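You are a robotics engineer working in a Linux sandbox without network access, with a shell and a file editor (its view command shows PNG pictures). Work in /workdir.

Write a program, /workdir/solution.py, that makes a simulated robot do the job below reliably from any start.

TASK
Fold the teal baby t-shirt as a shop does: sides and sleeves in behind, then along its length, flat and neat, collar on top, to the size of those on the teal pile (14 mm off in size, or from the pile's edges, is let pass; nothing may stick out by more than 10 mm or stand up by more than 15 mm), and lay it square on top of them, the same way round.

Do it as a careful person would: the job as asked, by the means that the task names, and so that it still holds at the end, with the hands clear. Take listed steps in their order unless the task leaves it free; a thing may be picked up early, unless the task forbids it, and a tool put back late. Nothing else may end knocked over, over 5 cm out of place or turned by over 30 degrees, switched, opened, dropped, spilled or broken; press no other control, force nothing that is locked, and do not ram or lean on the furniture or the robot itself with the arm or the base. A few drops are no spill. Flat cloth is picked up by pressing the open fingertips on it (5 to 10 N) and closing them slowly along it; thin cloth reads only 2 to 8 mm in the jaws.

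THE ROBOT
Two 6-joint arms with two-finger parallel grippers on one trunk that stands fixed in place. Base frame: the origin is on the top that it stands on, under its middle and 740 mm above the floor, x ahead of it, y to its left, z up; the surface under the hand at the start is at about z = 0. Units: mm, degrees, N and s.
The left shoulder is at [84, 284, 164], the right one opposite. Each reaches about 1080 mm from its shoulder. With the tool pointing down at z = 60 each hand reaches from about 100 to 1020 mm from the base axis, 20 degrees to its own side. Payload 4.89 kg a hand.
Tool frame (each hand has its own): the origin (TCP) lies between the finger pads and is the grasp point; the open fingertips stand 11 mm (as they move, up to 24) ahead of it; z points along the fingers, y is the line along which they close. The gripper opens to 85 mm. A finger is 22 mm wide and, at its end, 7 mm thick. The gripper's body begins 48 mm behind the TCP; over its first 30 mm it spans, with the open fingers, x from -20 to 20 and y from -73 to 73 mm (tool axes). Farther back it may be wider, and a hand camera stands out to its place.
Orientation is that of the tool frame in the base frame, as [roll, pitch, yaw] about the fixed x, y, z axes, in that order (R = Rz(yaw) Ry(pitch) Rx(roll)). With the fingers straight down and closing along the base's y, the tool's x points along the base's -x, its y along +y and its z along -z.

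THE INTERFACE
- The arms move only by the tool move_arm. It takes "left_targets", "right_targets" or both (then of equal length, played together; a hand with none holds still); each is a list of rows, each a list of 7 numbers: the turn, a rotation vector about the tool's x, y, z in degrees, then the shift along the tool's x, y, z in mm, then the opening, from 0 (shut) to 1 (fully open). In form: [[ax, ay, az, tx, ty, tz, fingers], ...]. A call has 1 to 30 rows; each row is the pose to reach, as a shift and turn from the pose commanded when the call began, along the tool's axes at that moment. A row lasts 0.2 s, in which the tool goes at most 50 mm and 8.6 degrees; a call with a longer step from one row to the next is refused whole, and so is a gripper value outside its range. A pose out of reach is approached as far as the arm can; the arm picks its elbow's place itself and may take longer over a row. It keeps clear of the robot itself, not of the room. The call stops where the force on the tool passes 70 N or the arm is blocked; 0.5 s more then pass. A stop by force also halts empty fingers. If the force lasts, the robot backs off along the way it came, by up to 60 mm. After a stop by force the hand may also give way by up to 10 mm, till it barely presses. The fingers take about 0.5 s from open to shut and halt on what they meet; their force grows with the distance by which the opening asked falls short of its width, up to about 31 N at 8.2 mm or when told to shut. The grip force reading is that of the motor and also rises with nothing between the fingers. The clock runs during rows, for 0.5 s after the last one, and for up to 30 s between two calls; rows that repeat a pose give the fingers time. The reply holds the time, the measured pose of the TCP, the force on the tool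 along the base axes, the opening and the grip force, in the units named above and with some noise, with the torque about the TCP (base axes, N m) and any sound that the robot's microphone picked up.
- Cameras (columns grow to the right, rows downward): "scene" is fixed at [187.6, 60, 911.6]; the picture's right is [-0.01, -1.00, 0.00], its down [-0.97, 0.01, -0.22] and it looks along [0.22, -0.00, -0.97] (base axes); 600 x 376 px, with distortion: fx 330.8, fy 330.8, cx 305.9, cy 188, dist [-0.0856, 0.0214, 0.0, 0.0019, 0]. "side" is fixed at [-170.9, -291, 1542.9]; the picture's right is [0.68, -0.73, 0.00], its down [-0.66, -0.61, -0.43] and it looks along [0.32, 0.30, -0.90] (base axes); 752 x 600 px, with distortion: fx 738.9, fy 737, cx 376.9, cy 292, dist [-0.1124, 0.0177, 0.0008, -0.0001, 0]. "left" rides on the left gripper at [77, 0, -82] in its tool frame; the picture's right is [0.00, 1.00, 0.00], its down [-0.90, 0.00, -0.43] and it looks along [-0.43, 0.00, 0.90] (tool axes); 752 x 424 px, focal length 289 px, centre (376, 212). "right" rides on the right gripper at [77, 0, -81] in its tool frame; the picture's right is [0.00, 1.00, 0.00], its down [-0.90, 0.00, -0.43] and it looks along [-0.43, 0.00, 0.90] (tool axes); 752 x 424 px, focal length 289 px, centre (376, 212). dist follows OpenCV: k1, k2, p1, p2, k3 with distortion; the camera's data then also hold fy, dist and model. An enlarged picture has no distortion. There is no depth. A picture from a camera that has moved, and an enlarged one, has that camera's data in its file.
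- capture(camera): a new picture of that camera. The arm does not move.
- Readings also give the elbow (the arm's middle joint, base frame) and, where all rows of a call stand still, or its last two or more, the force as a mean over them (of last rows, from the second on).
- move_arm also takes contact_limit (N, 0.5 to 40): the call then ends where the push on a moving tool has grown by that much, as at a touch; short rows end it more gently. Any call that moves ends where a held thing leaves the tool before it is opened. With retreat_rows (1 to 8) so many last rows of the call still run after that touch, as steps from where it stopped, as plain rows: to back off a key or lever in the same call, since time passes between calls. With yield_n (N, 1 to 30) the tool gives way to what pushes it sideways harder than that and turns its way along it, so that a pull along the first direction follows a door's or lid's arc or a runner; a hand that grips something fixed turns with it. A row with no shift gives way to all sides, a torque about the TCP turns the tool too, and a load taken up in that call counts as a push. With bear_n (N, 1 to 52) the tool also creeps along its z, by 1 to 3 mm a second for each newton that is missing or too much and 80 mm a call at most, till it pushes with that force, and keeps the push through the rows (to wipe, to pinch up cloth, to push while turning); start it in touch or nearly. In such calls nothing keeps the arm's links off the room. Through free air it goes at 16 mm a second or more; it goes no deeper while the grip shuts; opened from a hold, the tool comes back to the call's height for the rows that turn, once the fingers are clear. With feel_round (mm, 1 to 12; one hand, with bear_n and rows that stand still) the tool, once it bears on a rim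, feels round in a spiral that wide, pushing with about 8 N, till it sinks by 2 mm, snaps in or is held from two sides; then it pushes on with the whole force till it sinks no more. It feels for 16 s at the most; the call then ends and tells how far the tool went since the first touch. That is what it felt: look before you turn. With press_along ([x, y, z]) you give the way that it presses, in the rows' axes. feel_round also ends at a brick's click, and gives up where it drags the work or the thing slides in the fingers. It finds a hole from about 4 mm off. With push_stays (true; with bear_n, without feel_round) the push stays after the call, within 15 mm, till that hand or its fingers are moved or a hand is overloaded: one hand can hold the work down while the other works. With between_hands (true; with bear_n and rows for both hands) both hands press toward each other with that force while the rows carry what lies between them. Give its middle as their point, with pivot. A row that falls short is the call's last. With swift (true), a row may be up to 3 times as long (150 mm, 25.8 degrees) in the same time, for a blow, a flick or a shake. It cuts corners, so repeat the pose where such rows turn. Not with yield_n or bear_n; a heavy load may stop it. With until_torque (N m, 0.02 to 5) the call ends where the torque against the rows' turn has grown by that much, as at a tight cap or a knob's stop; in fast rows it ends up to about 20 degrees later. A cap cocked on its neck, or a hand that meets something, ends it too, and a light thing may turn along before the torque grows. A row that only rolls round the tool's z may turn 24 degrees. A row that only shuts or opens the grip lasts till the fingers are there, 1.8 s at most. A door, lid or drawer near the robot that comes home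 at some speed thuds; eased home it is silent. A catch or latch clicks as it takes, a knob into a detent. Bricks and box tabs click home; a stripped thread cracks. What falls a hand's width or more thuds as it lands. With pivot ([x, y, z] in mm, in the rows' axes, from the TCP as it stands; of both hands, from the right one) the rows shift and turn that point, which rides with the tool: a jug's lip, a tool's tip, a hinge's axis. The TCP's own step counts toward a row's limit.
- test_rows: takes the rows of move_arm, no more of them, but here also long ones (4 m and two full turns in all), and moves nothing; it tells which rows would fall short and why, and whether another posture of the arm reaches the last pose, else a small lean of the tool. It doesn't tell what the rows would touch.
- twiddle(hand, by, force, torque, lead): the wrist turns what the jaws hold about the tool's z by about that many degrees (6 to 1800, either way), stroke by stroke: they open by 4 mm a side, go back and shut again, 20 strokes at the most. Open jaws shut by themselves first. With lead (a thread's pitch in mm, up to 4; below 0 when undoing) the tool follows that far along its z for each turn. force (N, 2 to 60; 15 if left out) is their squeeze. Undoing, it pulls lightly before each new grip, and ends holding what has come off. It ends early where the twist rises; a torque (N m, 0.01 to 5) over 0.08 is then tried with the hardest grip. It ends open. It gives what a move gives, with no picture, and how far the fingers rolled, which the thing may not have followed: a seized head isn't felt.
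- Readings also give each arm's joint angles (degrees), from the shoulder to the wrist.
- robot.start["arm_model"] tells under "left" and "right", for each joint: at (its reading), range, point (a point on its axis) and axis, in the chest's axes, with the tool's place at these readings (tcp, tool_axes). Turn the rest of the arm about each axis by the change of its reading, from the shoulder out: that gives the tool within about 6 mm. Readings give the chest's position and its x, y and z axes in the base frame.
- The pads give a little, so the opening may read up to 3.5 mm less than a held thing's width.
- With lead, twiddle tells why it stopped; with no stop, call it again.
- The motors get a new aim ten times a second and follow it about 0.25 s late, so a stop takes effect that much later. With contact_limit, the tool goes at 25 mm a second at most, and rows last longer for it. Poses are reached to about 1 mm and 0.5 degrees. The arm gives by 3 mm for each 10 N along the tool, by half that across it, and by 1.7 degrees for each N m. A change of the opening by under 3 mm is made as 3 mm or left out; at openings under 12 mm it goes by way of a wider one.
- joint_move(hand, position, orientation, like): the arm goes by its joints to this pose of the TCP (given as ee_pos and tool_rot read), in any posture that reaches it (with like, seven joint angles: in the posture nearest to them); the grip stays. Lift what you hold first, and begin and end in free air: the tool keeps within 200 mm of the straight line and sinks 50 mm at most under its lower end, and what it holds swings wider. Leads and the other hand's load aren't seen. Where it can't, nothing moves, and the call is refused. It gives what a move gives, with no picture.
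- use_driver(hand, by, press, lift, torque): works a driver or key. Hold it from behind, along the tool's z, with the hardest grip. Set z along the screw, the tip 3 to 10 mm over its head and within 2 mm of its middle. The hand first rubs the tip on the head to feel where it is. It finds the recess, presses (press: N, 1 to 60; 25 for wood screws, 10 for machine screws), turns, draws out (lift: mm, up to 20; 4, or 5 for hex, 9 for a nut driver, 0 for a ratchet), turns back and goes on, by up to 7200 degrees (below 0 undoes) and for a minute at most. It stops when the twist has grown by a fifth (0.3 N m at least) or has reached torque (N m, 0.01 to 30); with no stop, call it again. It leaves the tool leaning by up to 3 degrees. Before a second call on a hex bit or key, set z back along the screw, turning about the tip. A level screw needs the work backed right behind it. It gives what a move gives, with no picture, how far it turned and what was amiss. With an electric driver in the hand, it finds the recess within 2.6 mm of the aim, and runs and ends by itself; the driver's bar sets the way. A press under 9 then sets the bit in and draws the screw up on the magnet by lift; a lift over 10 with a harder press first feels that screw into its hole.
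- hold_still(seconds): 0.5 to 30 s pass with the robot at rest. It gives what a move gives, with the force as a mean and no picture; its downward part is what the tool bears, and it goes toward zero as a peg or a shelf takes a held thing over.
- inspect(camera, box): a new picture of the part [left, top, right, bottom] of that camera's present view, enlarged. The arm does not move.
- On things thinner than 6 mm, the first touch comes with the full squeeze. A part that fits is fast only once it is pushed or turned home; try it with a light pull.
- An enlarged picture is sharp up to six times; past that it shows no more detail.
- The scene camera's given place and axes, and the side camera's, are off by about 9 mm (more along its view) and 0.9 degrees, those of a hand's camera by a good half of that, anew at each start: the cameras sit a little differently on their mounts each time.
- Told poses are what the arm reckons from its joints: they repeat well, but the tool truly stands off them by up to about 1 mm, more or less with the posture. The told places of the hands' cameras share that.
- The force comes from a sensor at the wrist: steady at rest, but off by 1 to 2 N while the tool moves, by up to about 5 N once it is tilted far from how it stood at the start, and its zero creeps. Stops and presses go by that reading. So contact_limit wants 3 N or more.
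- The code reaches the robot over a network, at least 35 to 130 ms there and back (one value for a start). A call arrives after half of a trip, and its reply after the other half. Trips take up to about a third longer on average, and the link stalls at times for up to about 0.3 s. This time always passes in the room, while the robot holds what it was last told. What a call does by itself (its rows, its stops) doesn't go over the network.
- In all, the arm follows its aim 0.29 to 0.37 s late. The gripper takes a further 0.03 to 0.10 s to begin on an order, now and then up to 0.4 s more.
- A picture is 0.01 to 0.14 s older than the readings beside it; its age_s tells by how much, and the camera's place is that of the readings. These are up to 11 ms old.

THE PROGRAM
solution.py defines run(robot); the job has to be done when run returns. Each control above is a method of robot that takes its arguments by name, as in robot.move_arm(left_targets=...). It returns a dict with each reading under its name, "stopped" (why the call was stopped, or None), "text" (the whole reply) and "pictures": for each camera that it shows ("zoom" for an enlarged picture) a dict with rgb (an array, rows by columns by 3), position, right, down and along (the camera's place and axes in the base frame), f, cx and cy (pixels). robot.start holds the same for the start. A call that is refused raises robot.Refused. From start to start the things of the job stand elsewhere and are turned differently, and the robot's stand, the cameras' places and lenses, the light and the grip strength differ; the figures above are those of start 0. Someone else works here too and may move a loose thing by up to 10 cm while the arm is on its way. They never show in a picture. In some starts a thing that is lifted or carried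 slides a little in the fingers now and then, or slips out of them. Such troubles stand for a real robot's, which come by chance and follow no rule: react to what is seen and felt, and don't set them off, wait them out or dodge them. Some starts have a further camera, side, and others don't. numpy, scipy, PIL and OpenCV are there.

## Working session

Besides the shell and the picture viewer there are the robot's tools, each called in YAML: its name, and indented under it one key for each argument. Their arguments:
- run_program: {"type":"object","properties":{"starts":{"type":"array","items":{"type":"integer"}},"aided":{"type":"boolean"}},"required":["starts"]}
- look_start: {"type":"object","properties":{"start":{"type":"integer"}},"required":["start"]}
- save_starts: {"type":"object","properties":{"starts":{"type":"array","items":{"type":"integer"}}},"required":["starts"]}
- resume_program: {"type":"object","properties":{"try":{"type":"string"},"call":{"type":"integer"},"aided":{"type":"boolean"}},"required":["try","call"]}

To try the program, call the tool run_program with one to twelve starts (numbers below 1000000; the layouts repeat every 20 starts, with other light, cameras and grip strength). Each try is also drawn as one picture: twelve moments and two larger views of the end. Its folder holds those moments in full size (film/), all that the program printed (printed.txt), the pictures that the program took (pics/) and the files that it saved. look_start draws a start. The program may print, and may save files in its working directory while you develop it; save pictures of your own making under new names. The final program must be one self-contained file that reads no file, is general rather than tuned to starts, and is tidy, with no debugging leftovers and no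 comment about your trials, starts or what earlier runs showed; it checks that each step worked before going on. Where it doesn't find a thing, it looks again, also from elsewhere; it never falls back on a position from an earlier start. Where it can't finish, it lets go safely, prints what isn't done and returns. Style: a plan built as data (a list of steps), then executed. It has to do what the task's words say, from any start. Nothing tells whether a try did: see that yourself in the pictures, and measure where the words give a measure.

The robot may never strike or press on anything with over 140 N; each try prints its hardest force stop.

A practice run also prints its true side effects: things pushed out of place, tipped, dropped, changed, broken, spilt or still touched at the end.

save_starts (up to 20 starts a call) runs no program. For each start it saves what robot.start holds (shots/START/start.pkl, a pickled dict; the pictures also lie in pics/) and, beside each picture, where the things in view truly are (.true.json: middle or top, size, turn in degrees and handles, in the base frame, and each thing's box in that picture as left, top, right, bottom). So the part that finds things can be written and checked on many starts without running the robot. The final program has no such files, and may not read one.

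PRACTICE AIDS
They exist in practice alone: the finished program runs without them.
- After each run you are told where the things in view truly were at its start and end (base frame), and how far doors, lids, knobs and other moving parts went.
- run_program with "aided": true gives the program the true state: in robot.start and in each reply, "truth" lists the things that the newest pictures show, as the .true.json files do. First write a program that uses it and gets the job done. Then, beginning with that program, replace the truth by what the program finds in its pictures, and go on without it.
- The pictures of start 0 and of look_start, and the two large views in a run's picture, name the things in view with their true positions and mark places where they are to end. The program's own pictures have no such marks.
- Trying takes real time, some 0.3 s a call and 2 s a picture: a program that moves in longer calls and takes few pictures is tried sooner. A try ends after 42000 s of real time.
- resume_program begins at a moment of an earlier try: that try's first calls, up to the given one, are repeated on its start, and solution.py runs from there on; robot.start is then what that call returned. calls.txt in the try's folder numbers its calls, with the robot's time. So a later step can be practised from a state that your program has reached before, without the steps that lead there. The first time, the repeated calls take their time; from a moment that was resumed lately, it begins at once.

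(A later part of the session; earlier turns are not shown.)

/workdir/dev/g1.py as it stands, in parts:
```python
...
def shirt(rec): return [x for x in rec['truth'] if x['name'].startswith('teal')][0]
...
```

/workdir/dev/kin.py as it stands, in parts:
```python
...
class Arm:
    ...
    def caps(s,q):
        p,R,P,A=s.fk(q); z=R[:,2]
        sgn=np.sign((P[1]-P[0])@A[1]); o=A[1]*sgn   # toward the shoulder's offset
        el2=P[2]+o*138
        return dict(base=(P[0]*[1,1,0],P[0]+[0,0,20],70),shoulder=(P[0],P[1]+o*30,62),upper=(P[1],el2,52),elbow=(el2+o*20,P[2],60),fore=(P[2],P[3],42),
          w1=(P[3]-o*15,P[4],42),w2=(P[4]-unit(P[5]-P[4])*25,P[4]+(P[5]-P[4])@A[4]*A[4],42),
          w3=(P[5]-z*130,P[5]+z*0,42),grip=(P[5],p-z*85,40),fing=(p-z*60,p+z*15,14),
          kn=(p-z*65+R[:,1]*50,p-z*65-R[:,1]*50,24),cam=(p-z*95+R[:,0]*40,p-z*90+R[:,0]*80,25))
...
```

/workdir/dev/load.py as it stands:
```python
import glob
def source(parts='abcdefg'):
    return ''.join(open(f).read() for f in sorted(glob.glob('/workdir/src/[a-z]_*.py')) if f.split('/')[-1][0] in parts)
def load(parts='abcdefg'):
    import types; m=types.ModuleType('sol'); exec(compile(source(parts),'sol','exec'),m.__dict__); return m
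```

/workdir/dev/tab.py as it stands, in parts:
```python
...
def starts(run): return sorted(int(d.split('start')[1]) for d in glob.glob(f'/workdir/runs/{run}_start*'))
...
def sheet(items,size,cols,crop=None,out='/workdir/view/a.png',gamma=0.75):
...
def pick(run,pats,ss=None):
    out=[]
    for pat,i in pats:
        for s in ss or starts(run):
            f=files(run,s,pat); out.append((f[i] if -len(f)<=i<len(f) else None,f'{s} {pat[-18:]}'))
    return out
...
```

```bash
cd /workdir; cat dev/build.py dev/debug.py dev/v10.py
```

```text
"""build.py [variant file]: development build; build.py final: the plain program"""
import sys
from load import source
src=source()
if sys.argv[1:]!=['final']:
    src+=open('/workdir/dev/debug.py').read()
    for f in sys.argv[1:]: src+=open(f).read()
open('/workdir/solution.py','w').write(src); compile(src,'s','exec'); print(len(src.split('\n')),'lines')


# ================= development only =================
import inspect as _insp, pickle as _pk, time as _time
_LOG = open('log.txt', 'a'); _N = [0]; _T0 = _time.time(); _REC = []
def _note(*a): print(*a, file=_LOG, flush=True)
def _fmt(x):
    if isinstance(x, Frame): return f'F({x.origin[0]:.1f},{x.origin[1]:.1f},{x.heading:.1f})'
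    if isinstance(x, Border): return f'B{len(x)}'
    if isinstance(x, np.ndarray): return str(np.round(x, 2).tolist()) if x.size < 12 else 'array'
    if isinstance(x, (float, np.floating)): return f'{x:.1f}'
    if isinstance(x, dict): return '{' + ', '.join(f'{k}: {_fmt(v)}' for k, v in x.items()) + '}'
    if isinstance(x, (tuple, list)): return '(' + ', '.join(map(_fmt, x)) + ')'
    return str(x) if isinstance(x, (str, int, bool, type(None), np.integer, np.bool_)) else type(x).__name__
def _tag():
    skip = ('move', 'carry_out', 'run', '_run', '_tag', 'look', 'call', 'wrapped', 'travel', 'look_from_above', '<module>')
    return '.'.join([f.function for f in _insp.stack(0) if f.frame.f_globals is globals() and f.function not in skip][:2][::-1])
def _truth(rep):
    t = rep.get('truth') or []
    t = t['things'] if isinstance(t, dict) else t
    return [{k: v for k, v in x.items() if k != 'box'} for x in t if 't-shirt' in x['name']]
class _Proxy:
    def __init__(s, r): s._r = r; s.start = r.start; s.Refused = r.Refused; s.label = None
    def __getattr__(s, name):
        def call(**kw):
            tag = s.label or _tag(); rep = getattr(s._r, name)(**kw); _N[0] += 1
            rec = {k: v for k, v in rep.items() if k not in ('pictures', 'truth')}; rec['truth'] = _truth(rep)
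            if name in ('capture', 'inspect'):
                cam = kw['camera']; pic = rep['pictures'].get(cam) or rep['pictures']['zoom']; f = f'my_{_N[0]:03d}_{tag}_{cam}.png'
                cv2.imwrite(f, np.asarray(pic['rgb'])[:, :, ::-1]); rec['pic'] = {k: v for k, v in pic.items() if k != 'rgb'}; rec['file'] = f
                rec['errors'] = dict(_JOB[0].rig.camera_errors) if _JOB else None
                _note(f'<{_N[0]} {tag} {cam}>', [{k: v for k, v in x.items() if k not in ('name', 'corners')} for x in rec['truth'] if 'pile' in tag or x['name'][0] == 't'][:3] if cam == 'left' or 'pile' in tag else '')
            elif name == 'move_arm':
                _note(f"[{_N[0]} {tag}] t={rep.get('t')} wall={_time.time() - _T0:.0f} rows={len(kw.get('left_targets') or kw.get('right_targets'))} stop={rep.get('stopped')}")
                for h in HANDS:
                    if h + '_targets' in kw:
                        _note('    ', h[0], rep[h + '_ee_pos'], rep[h + '_tool_rot'], 'F', rep[h + '_wrist_force'], 'w', rep[h + '_grip_width'], 'q', rep[h + '_joint angles'])
            else: _note(f'[{_N[0]} {tag} {name}]', rep.get('text'))
            _REC.append((name, tag, kw, rec)); _pk.dump(_REC, open('calls.pkl', 'wb'))
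            return rep
        return call
_JOB = []
def _wrap(owner, name):
    f = owner[name] if isinstance(owner, dict) else getattr(owner, name)
    def wrapped(*a, **kw):
        try: r = f(*a, **kw)
        except Exception as e:
            _note('  !!', name, repr(e)); raise
        _note('  ->', name, _fmt(r)); return r
    if isinstance(owner, dict): owner[name] = wrapped
    else: setattr(owner, name, wrapped)
for _n in ('fit', 'measure', 'read_print', 'mounting_errors', 'find_flat_shirt', 'take', 'fold', 'carry_out'): _wrap(globals(), _n)
_init = Job.__init__
def _init2(self, robot): _init(self, robot); _JOB[:] = [self]
Job.__init__ = _init2
def _snap(label, *cams):
    r = _JOB[0].rig.robot; r.label = label
    for c in cams: r.capture(camera=c)
    r.label = None
def _over(self): _snap('over', 'left', 'right')
Job.over_pile = _over
_let = Job.let_go
def _let2(self):
    import sys; _note('  !! let_go', repr(sys.exc_info()[1])); _let(self)
Job.let_go = _let2
def _side(label, spot, z=0, az=(-90,)):
    rig = _JOB[0].rig; keep = rig.pose('left')
    for a in az:
        rig.travel({'left': pose(np.array(spot) - 120 * toward(a), z + 62, a, OPEN, 45 * toward(a)), 'right': PARKED['right']}, 110); _snap(label, 'left')
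    rig.travel({'left': pose(np.array(spot) - 60 * toward(a), 130, a, OPEN)}, 110)
_run = run
def _layout(robot):
    return int(np.argmin([np.linalg.norm(np.r_[robot.start['left_ee_pos'], robot.start['right_ee_pos']] - k) for k in _LAYOUTS]))
def run(robot):
    _note('start', robot.start['left_ee_pos'], robot.start['right_ee_pos'], _truth(robot.start))
    _pk.dump({k: v for k, v in robot.start.items()}, open('start.pkl', 'wb'))
    _vary(robot)
    try: _run(_Proxy(robot))
    except Exception:
        import traceback; _note(traceback.format_exc()); print(traceback.format_exc()[-400:])
    j = _JOB[0]; _note('end', _fmt({k: v for k, v in vars(j).items()}))
def _vary(robot): pass
_K = [0]
def _vary(robot):
    global TURN_FORCE
    _K[0] = k = int(abs(robot.start['pictures']['scene']['position'][0]) * 10) % 3
    TURN_FORCE = (4, 6, 8)[k]; _note('variant', k)
def _pat(self, frame, spots, force):
    rig = self.rig
    for u, v in spots:
        aims = {h: pose(frame(u, v * s), 12, frame.heading - 90 * s, 24) for h, s in SIDE.items()}
        rig.travel({h: at_height(a, 42) for h, a in aims.items()}, 42)
        rig.move({h: [a] for h, a in aims.items()}, 15)
        rig.press({h: [a] for h, a in aims.items()}, force)
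        rig.move({h: [at_height(a, 45)] for h, a in aims.items()}, 20)
def _halve(self):
    _side('side_strip', self.shirt(260, 0), 0, (-90,)); Job.halve(self)
def _turn(self):
    _side('side_half', self.package.frame.origin, 0, (-90,)); Job.turn_round(self)
def _lay(self):
    f = self.package.frame
    _side('side_turned', f.origin, 0, (-90, -130))
    _pat(self, f, [(-self.package.length / 2 + 20, 64)], (8, 15, 30)[_K[0]])
    _side('side_patted', f.origin, 0, (-90,))
    self.package = self.find_package(f)
    Job.lay_on_pile(self)
def _clear(self):
    pass
for _i, _f in ((4, _halve), (5, _turn), (6, _lay)): PLAN[_i] = PLAN[_i]._replace(act=_f)
```

```bash
cd /workdir; cat dev/tab.py dev/c1.py dev/g1.py dev/g2.py dev/g3.py dev/g4.py dev/load.py; ls runs runs/* | head -60
```

```text
import cv2,glob,numpy as np,pickle,re
def starts(run): return sorted(int(d.split('start')[1]) for d in glob.glob(f'/workdir/runs/{run}_start*'))
def files(run,s,pat): return sorted(glob.glob(f'/workdir/runs/{run}_start{s}/my_*{pat}.png'))
def sheet(items,size,cols,crop=None,out='/workdir/view/a.png',gamma=0.75):
    ims=[]
    for f,label in items:
        if f is None: im=np.zeros((size[1],size[0],3),np.uint8)
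        else:
            im=cv2.imread(f) if isinstance(f,str) else f
            if crop: H,W=im.shape[:2]; im=im[int(crop[1]*H):int(crop[3]*H),int(crop[0]*W):int(crop[2]*W)]
            im=cv2.resize(im,size,interpolation=cv2.INTER_AREA if im.shape[1]>size[0] else cv2.INTER_CUBIC); im=(255*(im/255.)**gamma).astype(np.uint8)
        cv2.putText(im,label,(3,14),0,0.45,(0,255,255),1); ims.append(im)
    while len(ims)%cols: ims.append(np.zeros_like(ims[0]))
    cv2.imwrite(out,np.vstack([np.hstack(ims[i:i+cols]) for i in range(0,len(ims),cols)]))
def pick(run,pats,ss=None):
    out=[]
    for pat,i in pats:
        for s in ss or starts(run):
            f=files(run,s,pat); out.append((f[i] if -len(f)<=i<len(f) else None,f'{s} {pat[-18:]}'))
    return out
def calls(run,s): return pickle.load(open(f'/workdir/runs/{run}_start{s}/calls.pkl','rb'))
import sys,cv2,numpy as np
from tab import *
from load import load
S=load('abcd')
def caps(run,s,pat):
    out=[];st=None
    for c in calls(run,s):
        if c[0]=='move_arm': st=c[3]
        elif c[0]=='capture' and pat in c[1]: out.append(dict(st,**c[3]))
    return out
def view(run,s,rec,hide=True):
    pic=dict(rec['pic']); pic['rgb']=cv2.imread(f'/workdir/runs/{run}_start{s}/'+rec['file'])[:,:,::-1]
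    cam=rec['file'].split('_')[-1][:-4]
    rig=S.Rig.__new__(S.Rig); rig.state=rec; rig.camera_errors={h:np.zeros(6) for h in S.HANDS}
    return cam,rig.view(cam,pic)
def truth(rec):
    t=[x for x in rec['truth'] if x['name'].startswith('teal')][0]
    pts=np.array(t['own_corners']+[t['neck']])[:,:2]
    M=np.array([(0,-135),(0,135),(270,209),(270,-209),(343,0)],float)
    a=pts-pts.mean(0); b=M-M.mean(0)
    h=np.degrees(np.arctan2(np.sum(b[:,0]*a[:,1]-b[:,1]*a[:,0]),np.sum(a*b)))
    F=S.Frame((0,0),h); return S.Frame(pts.mean(0)-F.world(M.mean(0)),h),pts
def fs(F): return f'({F.origin[0]:.1f},{F.origin[1]:.1f},{F.heading:.2f})'
if __name__=='__main__':
  for s in starts('008'):
    recs=caps('008',s,'true_cam')
    T,pts=truth(recs[-1]); print(s,'truth',fs(T),np.round(T.local(pts)).tolist())
    out=[]
    for r in recs:
        cam,v=view('008',s,r); F,n=S.fit(S.SHIRT_BORDER,v.border(1.5),T)
        d=T.local(F(175,0))-(175,0); out.append(f'{cam[0]}({d[0]:5.1f},{d[1]:5.1f},{F.heading-T.heading:5.2f})')
    print('   ',*out)
from c1 import *
def cview(run,s,r):
    cam,v=view(run,s,r)
    if cam in r['errors']: v.correct(r['errors'][cam])
    return v
def rect(v,F,ur,vr,z,sc=2,raw=None):
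    U,V=np.meshgrid(np.arange(ur[0],ur[1],1/sc),np.arange(vr[1],vr[0],-1/sc))
    pts=F.world(np.dstack([U,V])); px=v.pixels(np.dstack([pts,np.full(U.shape,z)]))
    return cv2.remap(raw if raw is not None else np.clip(v.rgb[:,:,::-1],0,255).astype(np.uint8),px.astype(np.float32),None,cv2.INTER_CUBIC)
def shirt(rec): return [x for x in rec['truth'] if x['name'].startswith('teal')][0]
if __name__=='__main__':
  run=sys.argv[1]
  for s in starts(run):
    T,_=truth(caps(run,s,'true_cam')[-1]); o=[]
    for k,r in enumerate(caps(run,s,'side_is_in')[:2]):
        b=cview(run,s,r).border(5).seen_from(T); t=shirt(r); oc=np.array(t['own_corners'])
        for side in ((1,),(1,-1))[k]:
            e=b.facing(90*side); o.append(' '.join('%3.0f'%abs(np.median(e.within((u-15,u+15),(side*40,side*110)).points[:,1])) for u in (15,90,170,240,310)))
        L=np.c_[T.local(oc[:,:2]),oc[:,2]]; o.append(str(np.round(L[[1,2] if k==0 else [0,3]]).astype(int).tolist()).replace(' ',''))
    print(s,' | '.join(o))
from g1 import *
def pile_of(run,s):
    for c in calls(run,s)[::-1]:
        t=[x for x in c[3]['truth'] if x['name'].startswith('folded')]
        if t and max(x['centre'][2] for x in t)>25:
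            p=max(t,key=lambda x:x['centre'][2]); return S.Frame(p['centre'][:2],p['yaw']+90)
def box(im,a,b,c,sc=2,R=110): cv2.rectangle(im,(int((R-a)*sc),int((R-b)*sc)),(int((R+a)*sc),int((R+b)*sc)),c,1)
def raw(run,s,r): return cv2.imread(f'/workdir/runs/{run}_start{s}/'+r['file'])
if __name__=='__main__':
  ims=[]
  for s in (23,29,30,37):
    P=pile_of('009',s); r=caps('009',s,'is_on_pile')[-1]
    im=rect(cview('009',s,r),P,(-110,110),(-110,110),52,2,raw('009',s,r)); box(im,89,81.5,(0,255,255)); ims.append((im,str(s)))
  for s in (23,29,30,37,24,20,25,32):
    r=caps('009',s,'find_package')[-1]; v=cview('009',s,r); F=S.read_print(v,20,np.array(shirt(r)['centre'][:2]),100)[0]
    pc=S.measure(v.border(10),S.Piece(F.moved(4),177,158))
    im=rect(v,pc.frame,(-110,110),(-110,110),10,2,raw('009',s,r)); box(im,89,81.5,(0,255,255)); ims.append((im,str(s)))
  sheet(ims,(440,440),4)
from g2 import *
def pkg(run,s,r,sc=1.6):
    v=cview(run,s,r); F=S.read_print(v,20,np.array(shirt(r)['centre'][:2]),100)
    if F is None: return raw(run,s,r),f'{s} ?'
    pc=S.measure(v.border(10),S.Piece(F[0].moved(4),177,158))
    im=rect(v,pc.frame if pc else F[0],(-110,110),(-110,110),12,sc,raw(run,s,r)); box(im,89,81.5,(0,255,255),sc); return im,f'{s} '+(f'{pc.length:.0f}x{pc.width:.0f} z{shirt(r)["top_z"]:.0f}' if pc else '')
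def fin(run,s,r,sc=1.6):
    im=rect(cview(run,s,r),pile_of(run,s),(-110,110),(-110,110),52,sc,raw(run,s,r)); box(im,89,81.5,(0,255,255),sc); return im,f'{s} z{shirt(r)["top_z"]:.0f}'
if __name__=='__main__':
    run='010'; ss=[21,29,32,34,37,39]; ims=[]
    for i in (0,1,2): ims+=[pkg(run,s,caps(run,s,'find_package')[i]) for s in ss]
    ims+=[fin(run,s,caps(run,s,'is_on_pile')[-1]) for s in ss]
    sheet(ims,(310,310),6)
from g3 import *
def loc(F,pts): pts=np.array(pts,float).reshape(-1,3); return np.round(np.c_[F.local(pts[:,:2]),pts[:,2]]).astype(int)
def ordered(L): return L[np.argsort(np.arctan2(L[:,1],L[:,0]))]
if __name__=='__main__':
  for run in sys.argv[1:]:
    for s in starts(run):
        r=caps(run,s,'is_on_pile')
        if not r: continue
        t=shirt(r[-1]); P=pile_of(run,s)
        if t['centre'][2]<40: continue
        print(run,s,'corners',*ordered(loc(P,t['corners'])).tolist(),'neck',*loc(P,t['neck']).tolist(),'c',*loc(P,t['centre']).tolist(),'hem',*loc(P,t['own_corners'][:2]).tolist(),t['top_z'])
import glob
def source(parts='abcdefg'):
    return ''.join(open(f).read() for f in sorted(glob.glob('/workdir/src/[a-z]_*.py')) if f.split('/')[-1][0] in parts)
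def load(parts='abcdefg'):
    import types; m=types.ModuleType('sol'); exec(compile(source(parts),'sol','exec'),m.__dict__); return m
runs:
002_start0
004_start15
004_start35
004_start55
005_start115
005_start135
005_start15
005_start155
005_start175
005_start195
005_start215
005_start235
005_start35
005_start55
005_start75
005_start95
006_start0
006_start1
006_start11
006_start16
006_start19
006_start2
006_start3
006_start4
006_start5
006_start6
006_start7
006_start9
007_start115
007_start135
007_start15
007_start155
007_start175
007_start195
007_start215
007_start235
007_start35
007_start55
007_start75
007_start95
008_start20
008_start21
008_start23
008_start24
008_start25
008_start29
008_start30
008_start31
008_start32
008_start34
008_start37
008_start39
009_start20
009_start21
009_start23
009_start24
009_start25
009_start29
009_start30
```

```bash
cd /workdir; cat dev/fake.py dev/fk2.py; cat dev/g5.py
```

```text
"""dry run of the whole program: IK + clearances + drawn pictures"""
import sys,cv2,numpy as np,inspect as insp
from dry import *
from load import load
def clip(poly,n,c):
    out=[]
    for a,b in zip(poly,np.roll(poly,-1,0)):
        da,db=a@n-c,b@n-c
        if da<=0: out.append(a)
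        if da*db<0: out.append(a+(b-a)*da/(da-db))
    return np.array(out)
CIRC=np.array([[np.cos(t),np.sin(t)] for t in np.linspace(0,6.283,40)])
RECT=lambda a,b,c,d:np.array([[a,c],[b,c],[b,d],[a,d]],float)
TEAL=(70,105,103); WOOD=(200,160,125); CREAM=(200,185,160)
class Fake(Dry):
    def __init__(s,k,S,pile_at=None):
        super().__init__(k); s.S=S; o,a,_=frame(k); s.F=S.Frame(o,a); s.stage='flat'; s.tags=[]
        p=pile(k%20); s.P=pile_at or S.Frame(p['centre'][:2],p['yaw']+90); rng=np.random.default_rng(k)
        s.err={h:rng.normal(size=6)*[3,3,3,.3,.3,.3] for h in ARM}; s.bear=0; s.start['pictures']={c:s.draw(c,p) for c,p in s.start['pictures'].items()}
    def shapes(s):
        S=s.S; F=s.F; P=s.P; out=[(P.world(RECT(-84,84,-76,76)),30,TEAL),(P.world(CIRC*36+(-8,7)),40,CREAM),(P.world(RECT(-66,-56,-25,39)),40,(130,140,130))]
        poly=S.SHIRT
        if s.stage!='flat': poly=clip(poly,np.array([0,1]),79)
        if s.stage not in('flat','half'): poly=clip(poly,np.array([0,-1]),79)
        if s.stage in('flat','half','strip'): return [(F.world(poly),1.5,TEAL)]+out
        z=8 if s.stage=='pack' else 48
        return out+[(F.world(clip(poly,np.array([-1,0]),-181)-(270,0)),z,TEAL),(F.world(RECT(-89,80,-79,79)),z,TEAL),(F.world(CIRC*35+(-4,0)),z+12,CREAM),(F.world(RECT(-62,-52,-32,32)),z+12,(130,140,130))]
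    def draw(s,cam,pic):
        pic=dict(pic); V=s.S.View(pic)
        if cam in ARM: V.correct(s.err[cam])
        H,W=V.rgb.shape[:2]; im=np.full((H*2,W*2,3),WOOD,np.uint8)
        for pts,z,c in s.shapes():
            pts=np.vstack([np.linspace(a,b,8) for a,b in zip(pts,np.roll(pts,-1,0))])
            P3=np.c_[pts,np.full(len(pts),z)]; ok=(P3-V.place)@V.axes[2]>20
            if ok.sum()>2: cv2.fillPoly(im,[np.round((V.pixels(P3[ok])*2+0.5)*8).astype(np.int32)],c,shift=3)
        pic['rgb']=cv2.resize(im,(W,H),interpolation=cv2.INTER_AREA); return pic
    def capture(s,camera):
        pic=dict(s.start['pictures'][camera])
        if camera in ARM:
            p,R=s.pose[camera]; pic.update(position=p+R@[77,0,-82],right=R@[0,1,0],down=R@unit([-0.9,0,-0.43]),along=R@unit([-0.43,0,0.9]))
        return dict(s.reply(),pictures={camera:s.draw(camera,pic)})
    def reply(s):
        r=super().reply()
        for h in ARM: r[h+'_grip_width']=max(s.w[h],2.5); r[h+'_wrist_force']=[0,0,s.bear]
        return r
    def move_arm(s,**kw):
        s.bear=kw.get('bear_n',0); s.tags.append('/'.join(f.function for f in insp.stack(0)[1:5] if f.filename=='sol' and f.function not in('move','carry_out','run')))
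        return super().move_arm(**kw)
def dry(k,over={},pile_at=None,verbose=False,lim=8,hook=None):
    S=load(); S.__dict__.update({a:(b(S) if callable(b) else b) for a,b in over.items()}); R=Fake(k,S,pile_at and S.Frame(*pile_at))
    if hook: hook(S,R)
    f0,p0,l0=S.fold,S.Rig.press,S.take
    def fold(*a,**kw):
        f0(*a,**kw); R.stage={'flat':'half','half':'strip','strip':'pack'}[R.stage]
        if R.stage=='pack': R.F=R.F.moved(86,0,180)
    def press(self,paths,*a,**kw):
        p0(self,paths,*a,**kw); P=list(paths.values())
        if P[0][-1][6]>50:
            a,b=(S.Frame(np.mean([p[i][:2] for p in P],0),P[0][i][3]) for i in (0,-1))
            R.F=S.Frame(b.world(a.local(R.F.origin)),R.F.heading+b.heading-a.heading)
    def take(*a,**kw):
        r=l0(*a,**kw)
        if R.stage=='pack': R.stage='piled'; R.F=R.P
        return r
    S.fold,S.Rig.press,S.take=fold,press,take
    j0=S.Job.__init__
    def init(self,r): j0(self,r); R.job=self
    S.Job.__init__=init
    S.run(R); bad=[]
    for n,(t,m) in enumerate(zip(R.tags,R.out)):
        if verbose: print(n,t,m)
        if m[0]<lim and (not bad or bad[-1][2:4]!=m[:2]): bad.append((n,t)+m)
    return R,bad
if __name__=='__main__':
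    for k in map(int,sys.argv[1:]):
        R,bad=dry(k,verbose=len(sys.argv)==2)
        print(k,R.wall,round(R.t),bad,flush=True)
        if len(sys.argv)==2:
            for h in ARM: print(np.round(R.err[h],2),np.round(R.job.rig.camera_errors[h],2))
            print(R.job.pile.origin,R.job.pile.heading,R.job.pile_top,R.P.origin,R.P.heading)
import fake,load,sys,os
os.chdir('/tmp')
def ld():
    import types; m=types.ModuleType('sol'); exec(compile(open('/workdir/solution.py').read(),'sol','exec'),m.__dict__); return m
fake.load=ld
for k in map(int,sys.argv[1:]):
    R,bad=fake.dry(k); print(k,R.wall,round(R.t),bad,flush=True)
from g4 import *
ims=[]
for s in (20,23,24,25):
    r0=caps('010',s,'find_package')[-1]; v0=cview('010',s,r0); b0=v0.border(8)
    for r in [r0]+caps('010',s,'lay_on_pile.take')[:2]:
        v=cview('010',s,r); im=raw('010',s,r)
        for p in v.pixels(np.c_[b0.points,np.full(len(b0),8)]): cv2.circle(im,tuple(map(int,p)),1,(0,0,255),-1)
        b=v.border(8)
        for p in v.pixels(np.c_[b.points,np.full(len(b),8)]): cv2.circle(im,tuple(map(int,p)),1,(0,255,255),-1)
        ims.append((im,str(s)))
    while len(ims)%3: ims.append((None,''))
sheet(ims,(560,316),3)
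```

```bash
cd /workdir/dev; python g4.py 009 010; python g1.py 010; python g3.py; ls ../runs/010_start21 | head -80; cat ../runs/010_start21/printed.txt
```

```text
009 23 corners [-84, -65, 56] [60, -81, 56] [71, 80, 67] [-70, 79, 50] neck [75, 15, 45] c [-7, 4, 54] hem [76, 56, 52] [64, -41, 49] 77.0
009 29 corners [-81, -82, 53] [47, -79, 45] [69, 84, 47] [-81, 64, 59] neck [74, 7, 44] c [-10, -3, 54] hem [77, 51, 51] [54, -49, 52] 75.0
009 30 corners [-85, -71, 70] [64, -81, 53] [66, 81, 51] [-82, 73, 51] neck [74, 1, 45] c [-10, 0, 53] hem [75, 50, 50] [71, -46, 53] 75.0
009 37 corners [-84, -73, 64] [69, -83, 46] [71, 75, 43] [-82, 71, 56] neck [77, 2, 47] c [-9, -1, 53] hem [78, 39, 52] [74, -46, 56] 74.0
010 21 corners [-90, -77, 47] [65, -84, 58] [74, 78, 43] [-81, 78, 49] neck [72, 8, 48] c [-10, -1, 52] hem [76, 38, 53] [67, -53, 53] 69.0
010 29 corners [-78, -81, 55] [74, -84, 50] [68, 86, 65] [-76, 83, 53] neck [78, 9, 53] c [-4, 0, 52] hem [73, 39, 56] [74, -45, 51] 71.0
010 32 corners [-87, -74, 46] [63, -90, 56] [74, 85, 44] [-76, 89, 45] neck [75, 6, 44] c [-6, 2, 51] hem [74, 48, 53] [63, -53, 54] 73.0
010 34 corners [-90, -79, 51] [60, -84, 60] [58, 89, 66] [-89, 76, 47] neck [66, 14, 45] c [-12, 1, 51] hem [61, 34, 53] [61, -46, 55] 69.0
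010 37 corners [-86, -81, 42] [69, -85, 54] [67, 82, 44] [-79, 80, 48] neck [71, 6, 48] c [-10, 1, 52] hem [70, 39, 52] [70, -48, 51] 71.0
010 39 corners [-81, -83, 57] [75, -84, 46] [73, 85, 45] [-80, 70, 51] neck [74, 9, 54] c [-7, -3, 52] hem [80, 48, 52] [74, -46, 55] 72.0
20  84  84  83  81  79 | [[7,42,13],[259,-42,9]] |  84  84  82  79  75 |  81  80  79  78  78 | [[2,-39,11],[258,34,25]]
21  86  87  84  83  79 | [[5,49,12],[259,-42,11]] |  84  84  81  78  73 |  78  78  76  75  76 | [[3,-31,11],[263,50,15]]
23  82  83  82  81  79 | [[4,42,11],[260,-40,14]] |  81  81  80  78  75 |  81  81  80  80  79 | [[4,-35,12],[258,29,23]]
24  84  83  82  81  79 | [[3,47,11],[260,-42,9]] |  84  82  80  77  74 |  81  81  79  78  78 | [[5,-37,13],[255,37,20]]
25  86  85  84  83  82 | [[2,50,11],[261,-40,12]] |  84  82  80  78  76 |  78  79  78  79  80 | [[2,-33,15],[259,35,18]]
29  86  85  84  82  81 | [[5,46,10],[251,-32,11]] |  87  85  82  78  75 |  76  77  76  76  77 | [[2,-33,10],[261,43,16]]
30  87  87  86  85  83 | [[7,45,10],[257,-28,16]] |  85  84  83  81  77 |  79  79  78  77  76 | [[5,-32,10],[267,40,18]]
31  89  86  85  83  81 | [[5,50,11],[258,-39,13]] |  89  85  83  79  76 |  76  77  77  78  80 | [[4,-29,11],[266,41,14]]
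32  84  85  84  83  80 | [[2,40,14],[258,-37,13]] |  83  83  80  79  74 |  81  81  80  80  81 | [[1,-38,15],[259,36,22]]
34  84  85  85  84  82 | [[2,43,12],[251,-31,16]] |  84  83  82  79  75 |  76  76  76  76  77 | [[4,-28,11],[263,39,18]]
37  92  89  84  81  76 | [[3,52,11],[255,-44,12]] |  90  87  82  78  73 |  77  78  78  79  82 | [[7,-32,11],[264,35,17]]
39  86  84  84  84  83 | [[4,48,11],[261,-30,16]] |  86  83  81  80  77 |  79  80  80  79  79 | [[3,-36,15],[258,29,25]]
calls.pkl
calls.txt
film
film.png
log.txt
my_002_place_shirt_left.png
my_003_place_shirt_right.png
my_008_place_shirt_left.png
my_009_place_shirt_right.png
my_011_true_cameras_right.png
my_013_true_cameras_right.png
my_015_true_cameras_right.png
my_017_true_cameras_left.png
my_019_true_cameras_left.png
my_021_true_cameras_left.png
my_023_fold_side.take_left.png
my_024_fold_side.take_right.png
my_031_side_is_in_left.png
my_033_fold_side.take_left.png
my_034_fold_side.take_right.png
my_041_side_is_in_left.png
my_043_side_strip_left.png
my_046_halve.take_left.png
my_047_halve.take_right.png
my_054_is_halved.find_package_left.png
my_056_side_half_left.png
my_064_turn_round.find_package_left.png
my_066_side_turned_left.png
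my_068_side_turned_left.png
my_076_side_patted_left.png
my_079__lay.find_package_left.png
my_081_find_pile.look_at_pile_right.png
my_083_lay_on_pile.take_left.png
my_084_lay_on_pile.take_right.png
my_091_over_left.png
my_092_over_right.png
my_096_is_on_pile.look_at_pile_right.png
pics
printed.txt
solution.py
start.pkl
The shirt lies folded on the pile.
```

View /workdir/view/a.png

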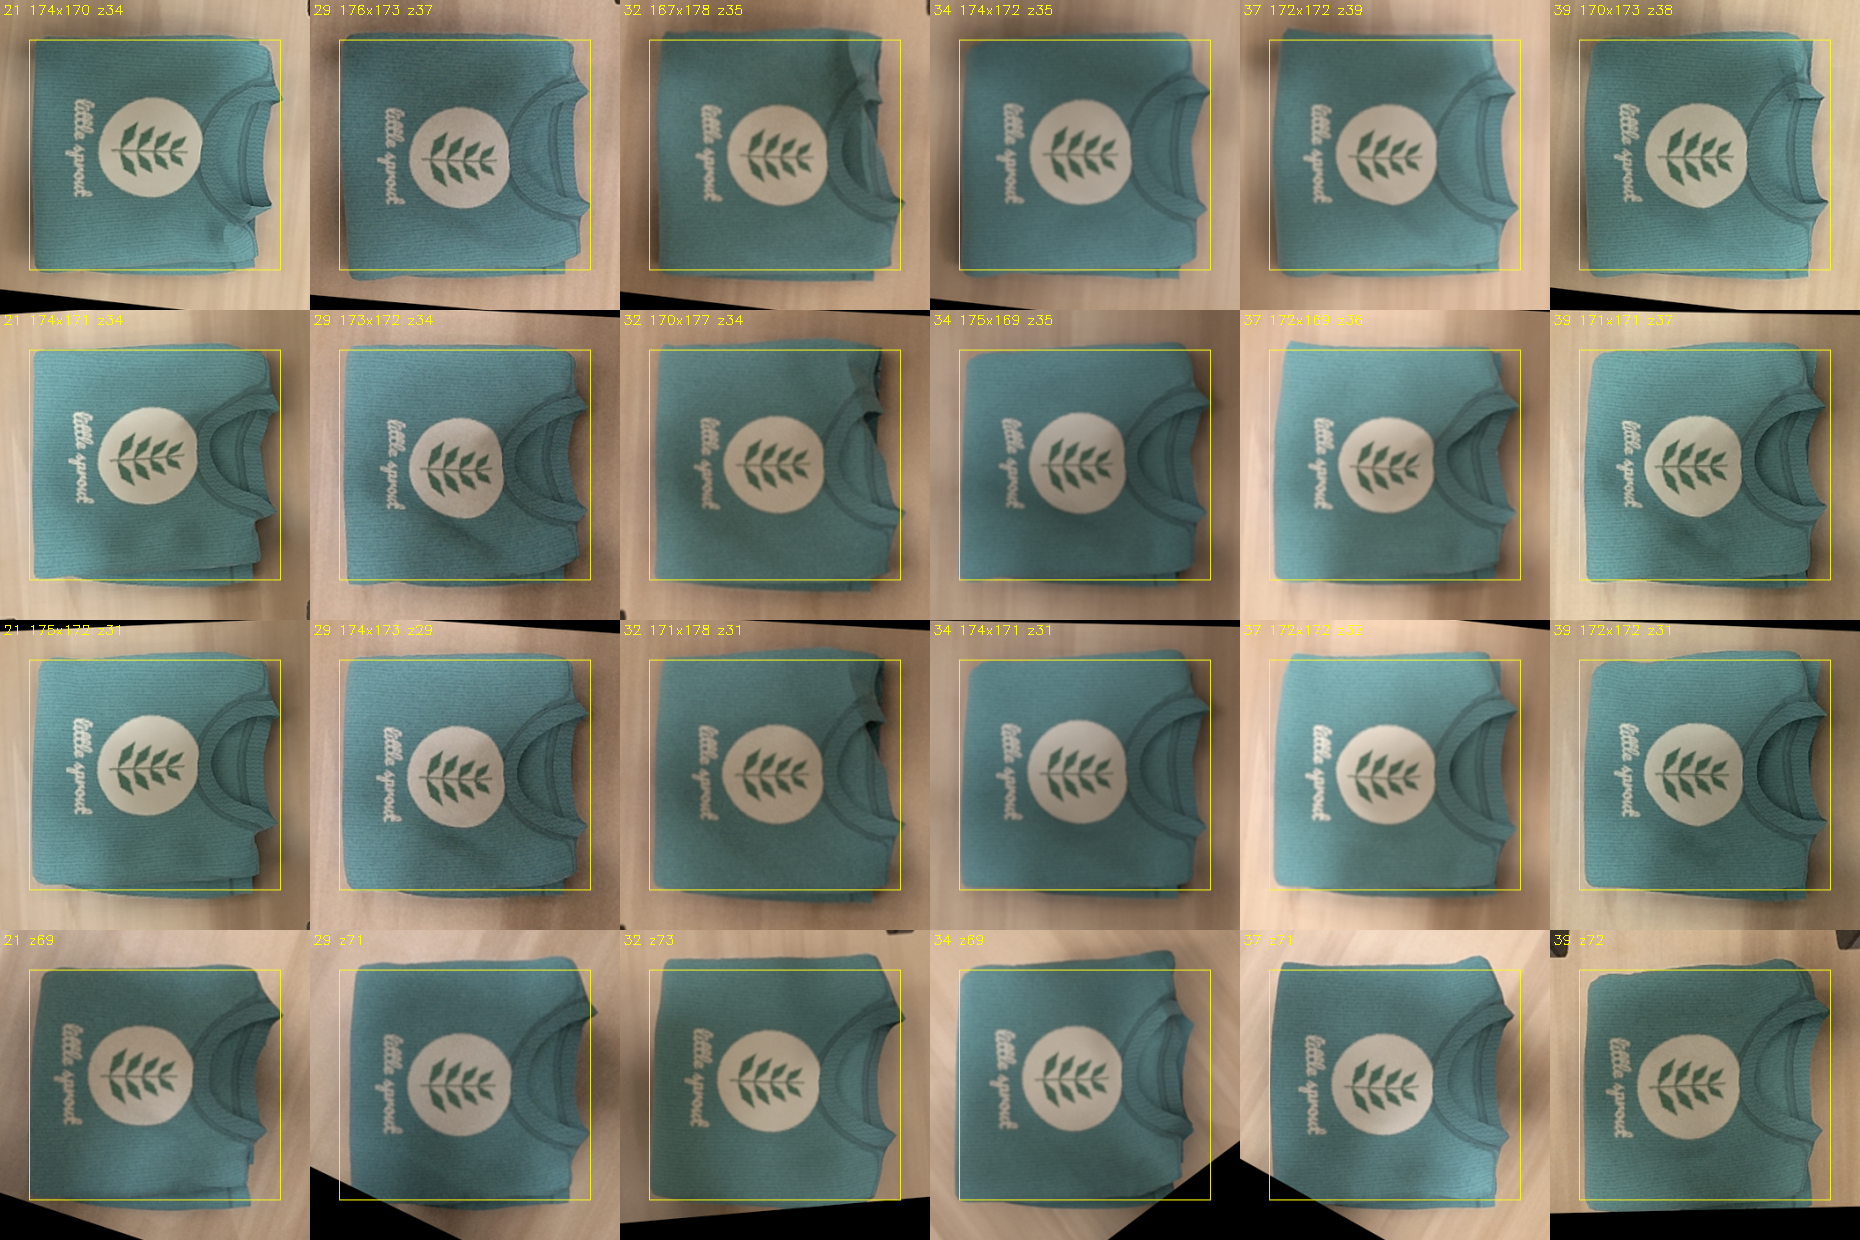

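```bash
cd /workdir/dev; cat > /tmp/q.py <<'E'
import sys; sys.path.insert(0,'/workdir/dev')
from g4 import *
ss=[21,29,37]
sheet(pick('010',[('side_strip_left',0),('side_turned_left',0),('side_patted_left',0)],ss),(600,260),3,crop=(0.15,0.0,0.85,0.55))
print(shirt(caps('010',21,'is_on_pile')[-1]))
import re
for s in starts('010'):
    L=open(f'/workdir/runs/010_start{s}/log.txt').read().split('\n')
    o=[]
    for i,l in enumerate(L):
        if re.match(r'<\d+ (fold_side|halve|lay_on_pile).take',l):
            cam=l.split()[2][:-1]; n=int(l[1:].split()[0]); o.append(L[i+1].split('fit')[-1].strip())
    print(s,*o[:6])
E
python /tmp/q.py
```

```text
{'name': 'teal baby t-shirt', 'centre': [288.0, -388.0, 52.0], 'corners': [[237.0, -486.0, 47.0], [386.0, -442.0, 58.0], [342.0, -286.0, 43.0], [195.0, -337.0, 49.0]], 'top_z': 69.0, 'own_corners': [[356.0, -323.0, 53.0], [377.0, -412.0, 53.0], [270.0, -361.0, 60.0], [298.0, -365.0, 45.0]], 'lies_open': 0.29, 'neck': [362.0, -353.0, 48.0]}
20 (F(4.8,-9.0,1.0), 154) (F(0.5,-0.5,0.3), 158) (F(4.4,8.7,-1.0), 154) (F(-0.8,0.9,-0.1), 158) (F(1.1,-3.9,0.4), 84) (F(0.9,2.8,0.0), 92)
21 (F(4.4,-9.1,1.0), 154) (F(-1.8,-1.1,0.1), 158) (F(3.6,6.1,-0.8), 154) (F(-2.6,-0.6,-0.4), 158) (F(1.1,-5.4,0.6), 79) (F(-1.1,10.2,-0.9), 145)
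23 (F(4.1,-5.6,0.7), 154) (F(0.8,2.7,-0.4), 158) (F(4.2,7.9,-1.0), 154) (F(-0.4,2.4,-0.5), 158) (F(2.9,-7.6,0.6), 145) (F(0.1,11.9,-1.0), 129)
24 (F(6.0,-9.8,1.1), 154) (F(-1.5,0.8,0.2), 158) (F(2.9,6.5,-0.8), 154) (F(-3.5,2.0,-0.3), 158) (F(2.9,-20.1,2.0), 72) (F(-0.0,0.0,0.1), 81)
25 (F(4.8,-7.1,0.6), 154) (F(1.2,-2.8,0.5), 158) (F(3.7,7.9,-1.0), 154) (F(-0.1,-0.3,-0.3), 158) (F(2.1,-7.6,0.7), 116) (F(0.1,4.8,-0.3), 134)
29 (F(4.0,-6.7,0.8), 154) (F(0.5,-1.3,0.1), 158) (F(3.8,7.0,-0.9), 154) (F(1.0,1.3,-0.5), 158) (F(1.4,-3.2,0.4), 82) (F(0.7,8.7,-0.6), 147)
30 (F(4.6,-8.7,1.0), 154) (F(-0.5,-1.4,0.1), 158) (F(4.6,7.6,-0.8), 154) (F(0.1,0.2,-0.3), 158) (F(1.8,-4.7,0.5), 86) (F(1.1,3.1,-0.1), 89)
31 (F(3.7,-6.7,0.8), 154) (F(-0.9,-1.9,-0.0), 158) (F(3.6,8.8,-0.9), 154) (F(-3.2,-2.8,-0.1), 146) (F(1.5,-9.1,1.0), 116) (F(-2.4,7.6,-0.4), 123)
32 (F(4.7,-8.2,0.8), 154) (F(0.3,0.8,-0.4), 158) (F(4.0,5.4,-0.8), 154) (F(-1.2,1.6,-0.8), 158) (F(1.7,-9.2,0.8), 125) (F(-0.4,7.3,-0.4), 132)
34 (F(4.6,-4.3,0.5), 154) (F(0.1,0.5,-0.1), 158) (F(5.1,7.3,-1.0), 154) (F(-0.2,-0.4,-0.3), 158) (F(2.2,-3.9,0.4), 94) (F(1.5,2.2,0.0), 123)
37 (F(5.5,-9.9,1.2), 154) (F(-0.1,-2.8,0.4), 158) (F(4.8,3.7,-0.5), 154) (F(-1.2,-1.8,-0.1), 158) (F(0.9,-6.5,0.6), 89) (F(0.8,8.2,-0.6), 140)
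39 (F(5.8,-8.4,0.9), 154) (F(1.6,-0.9,-0.1), 158) (F(3.9,5.5,-0.8), 154) (F(-0.1,-0.9,-0.2), 158) (F(2.0,-10.6,0.9), 134) (F(-0.9,9.8,-0.8), 144)
```

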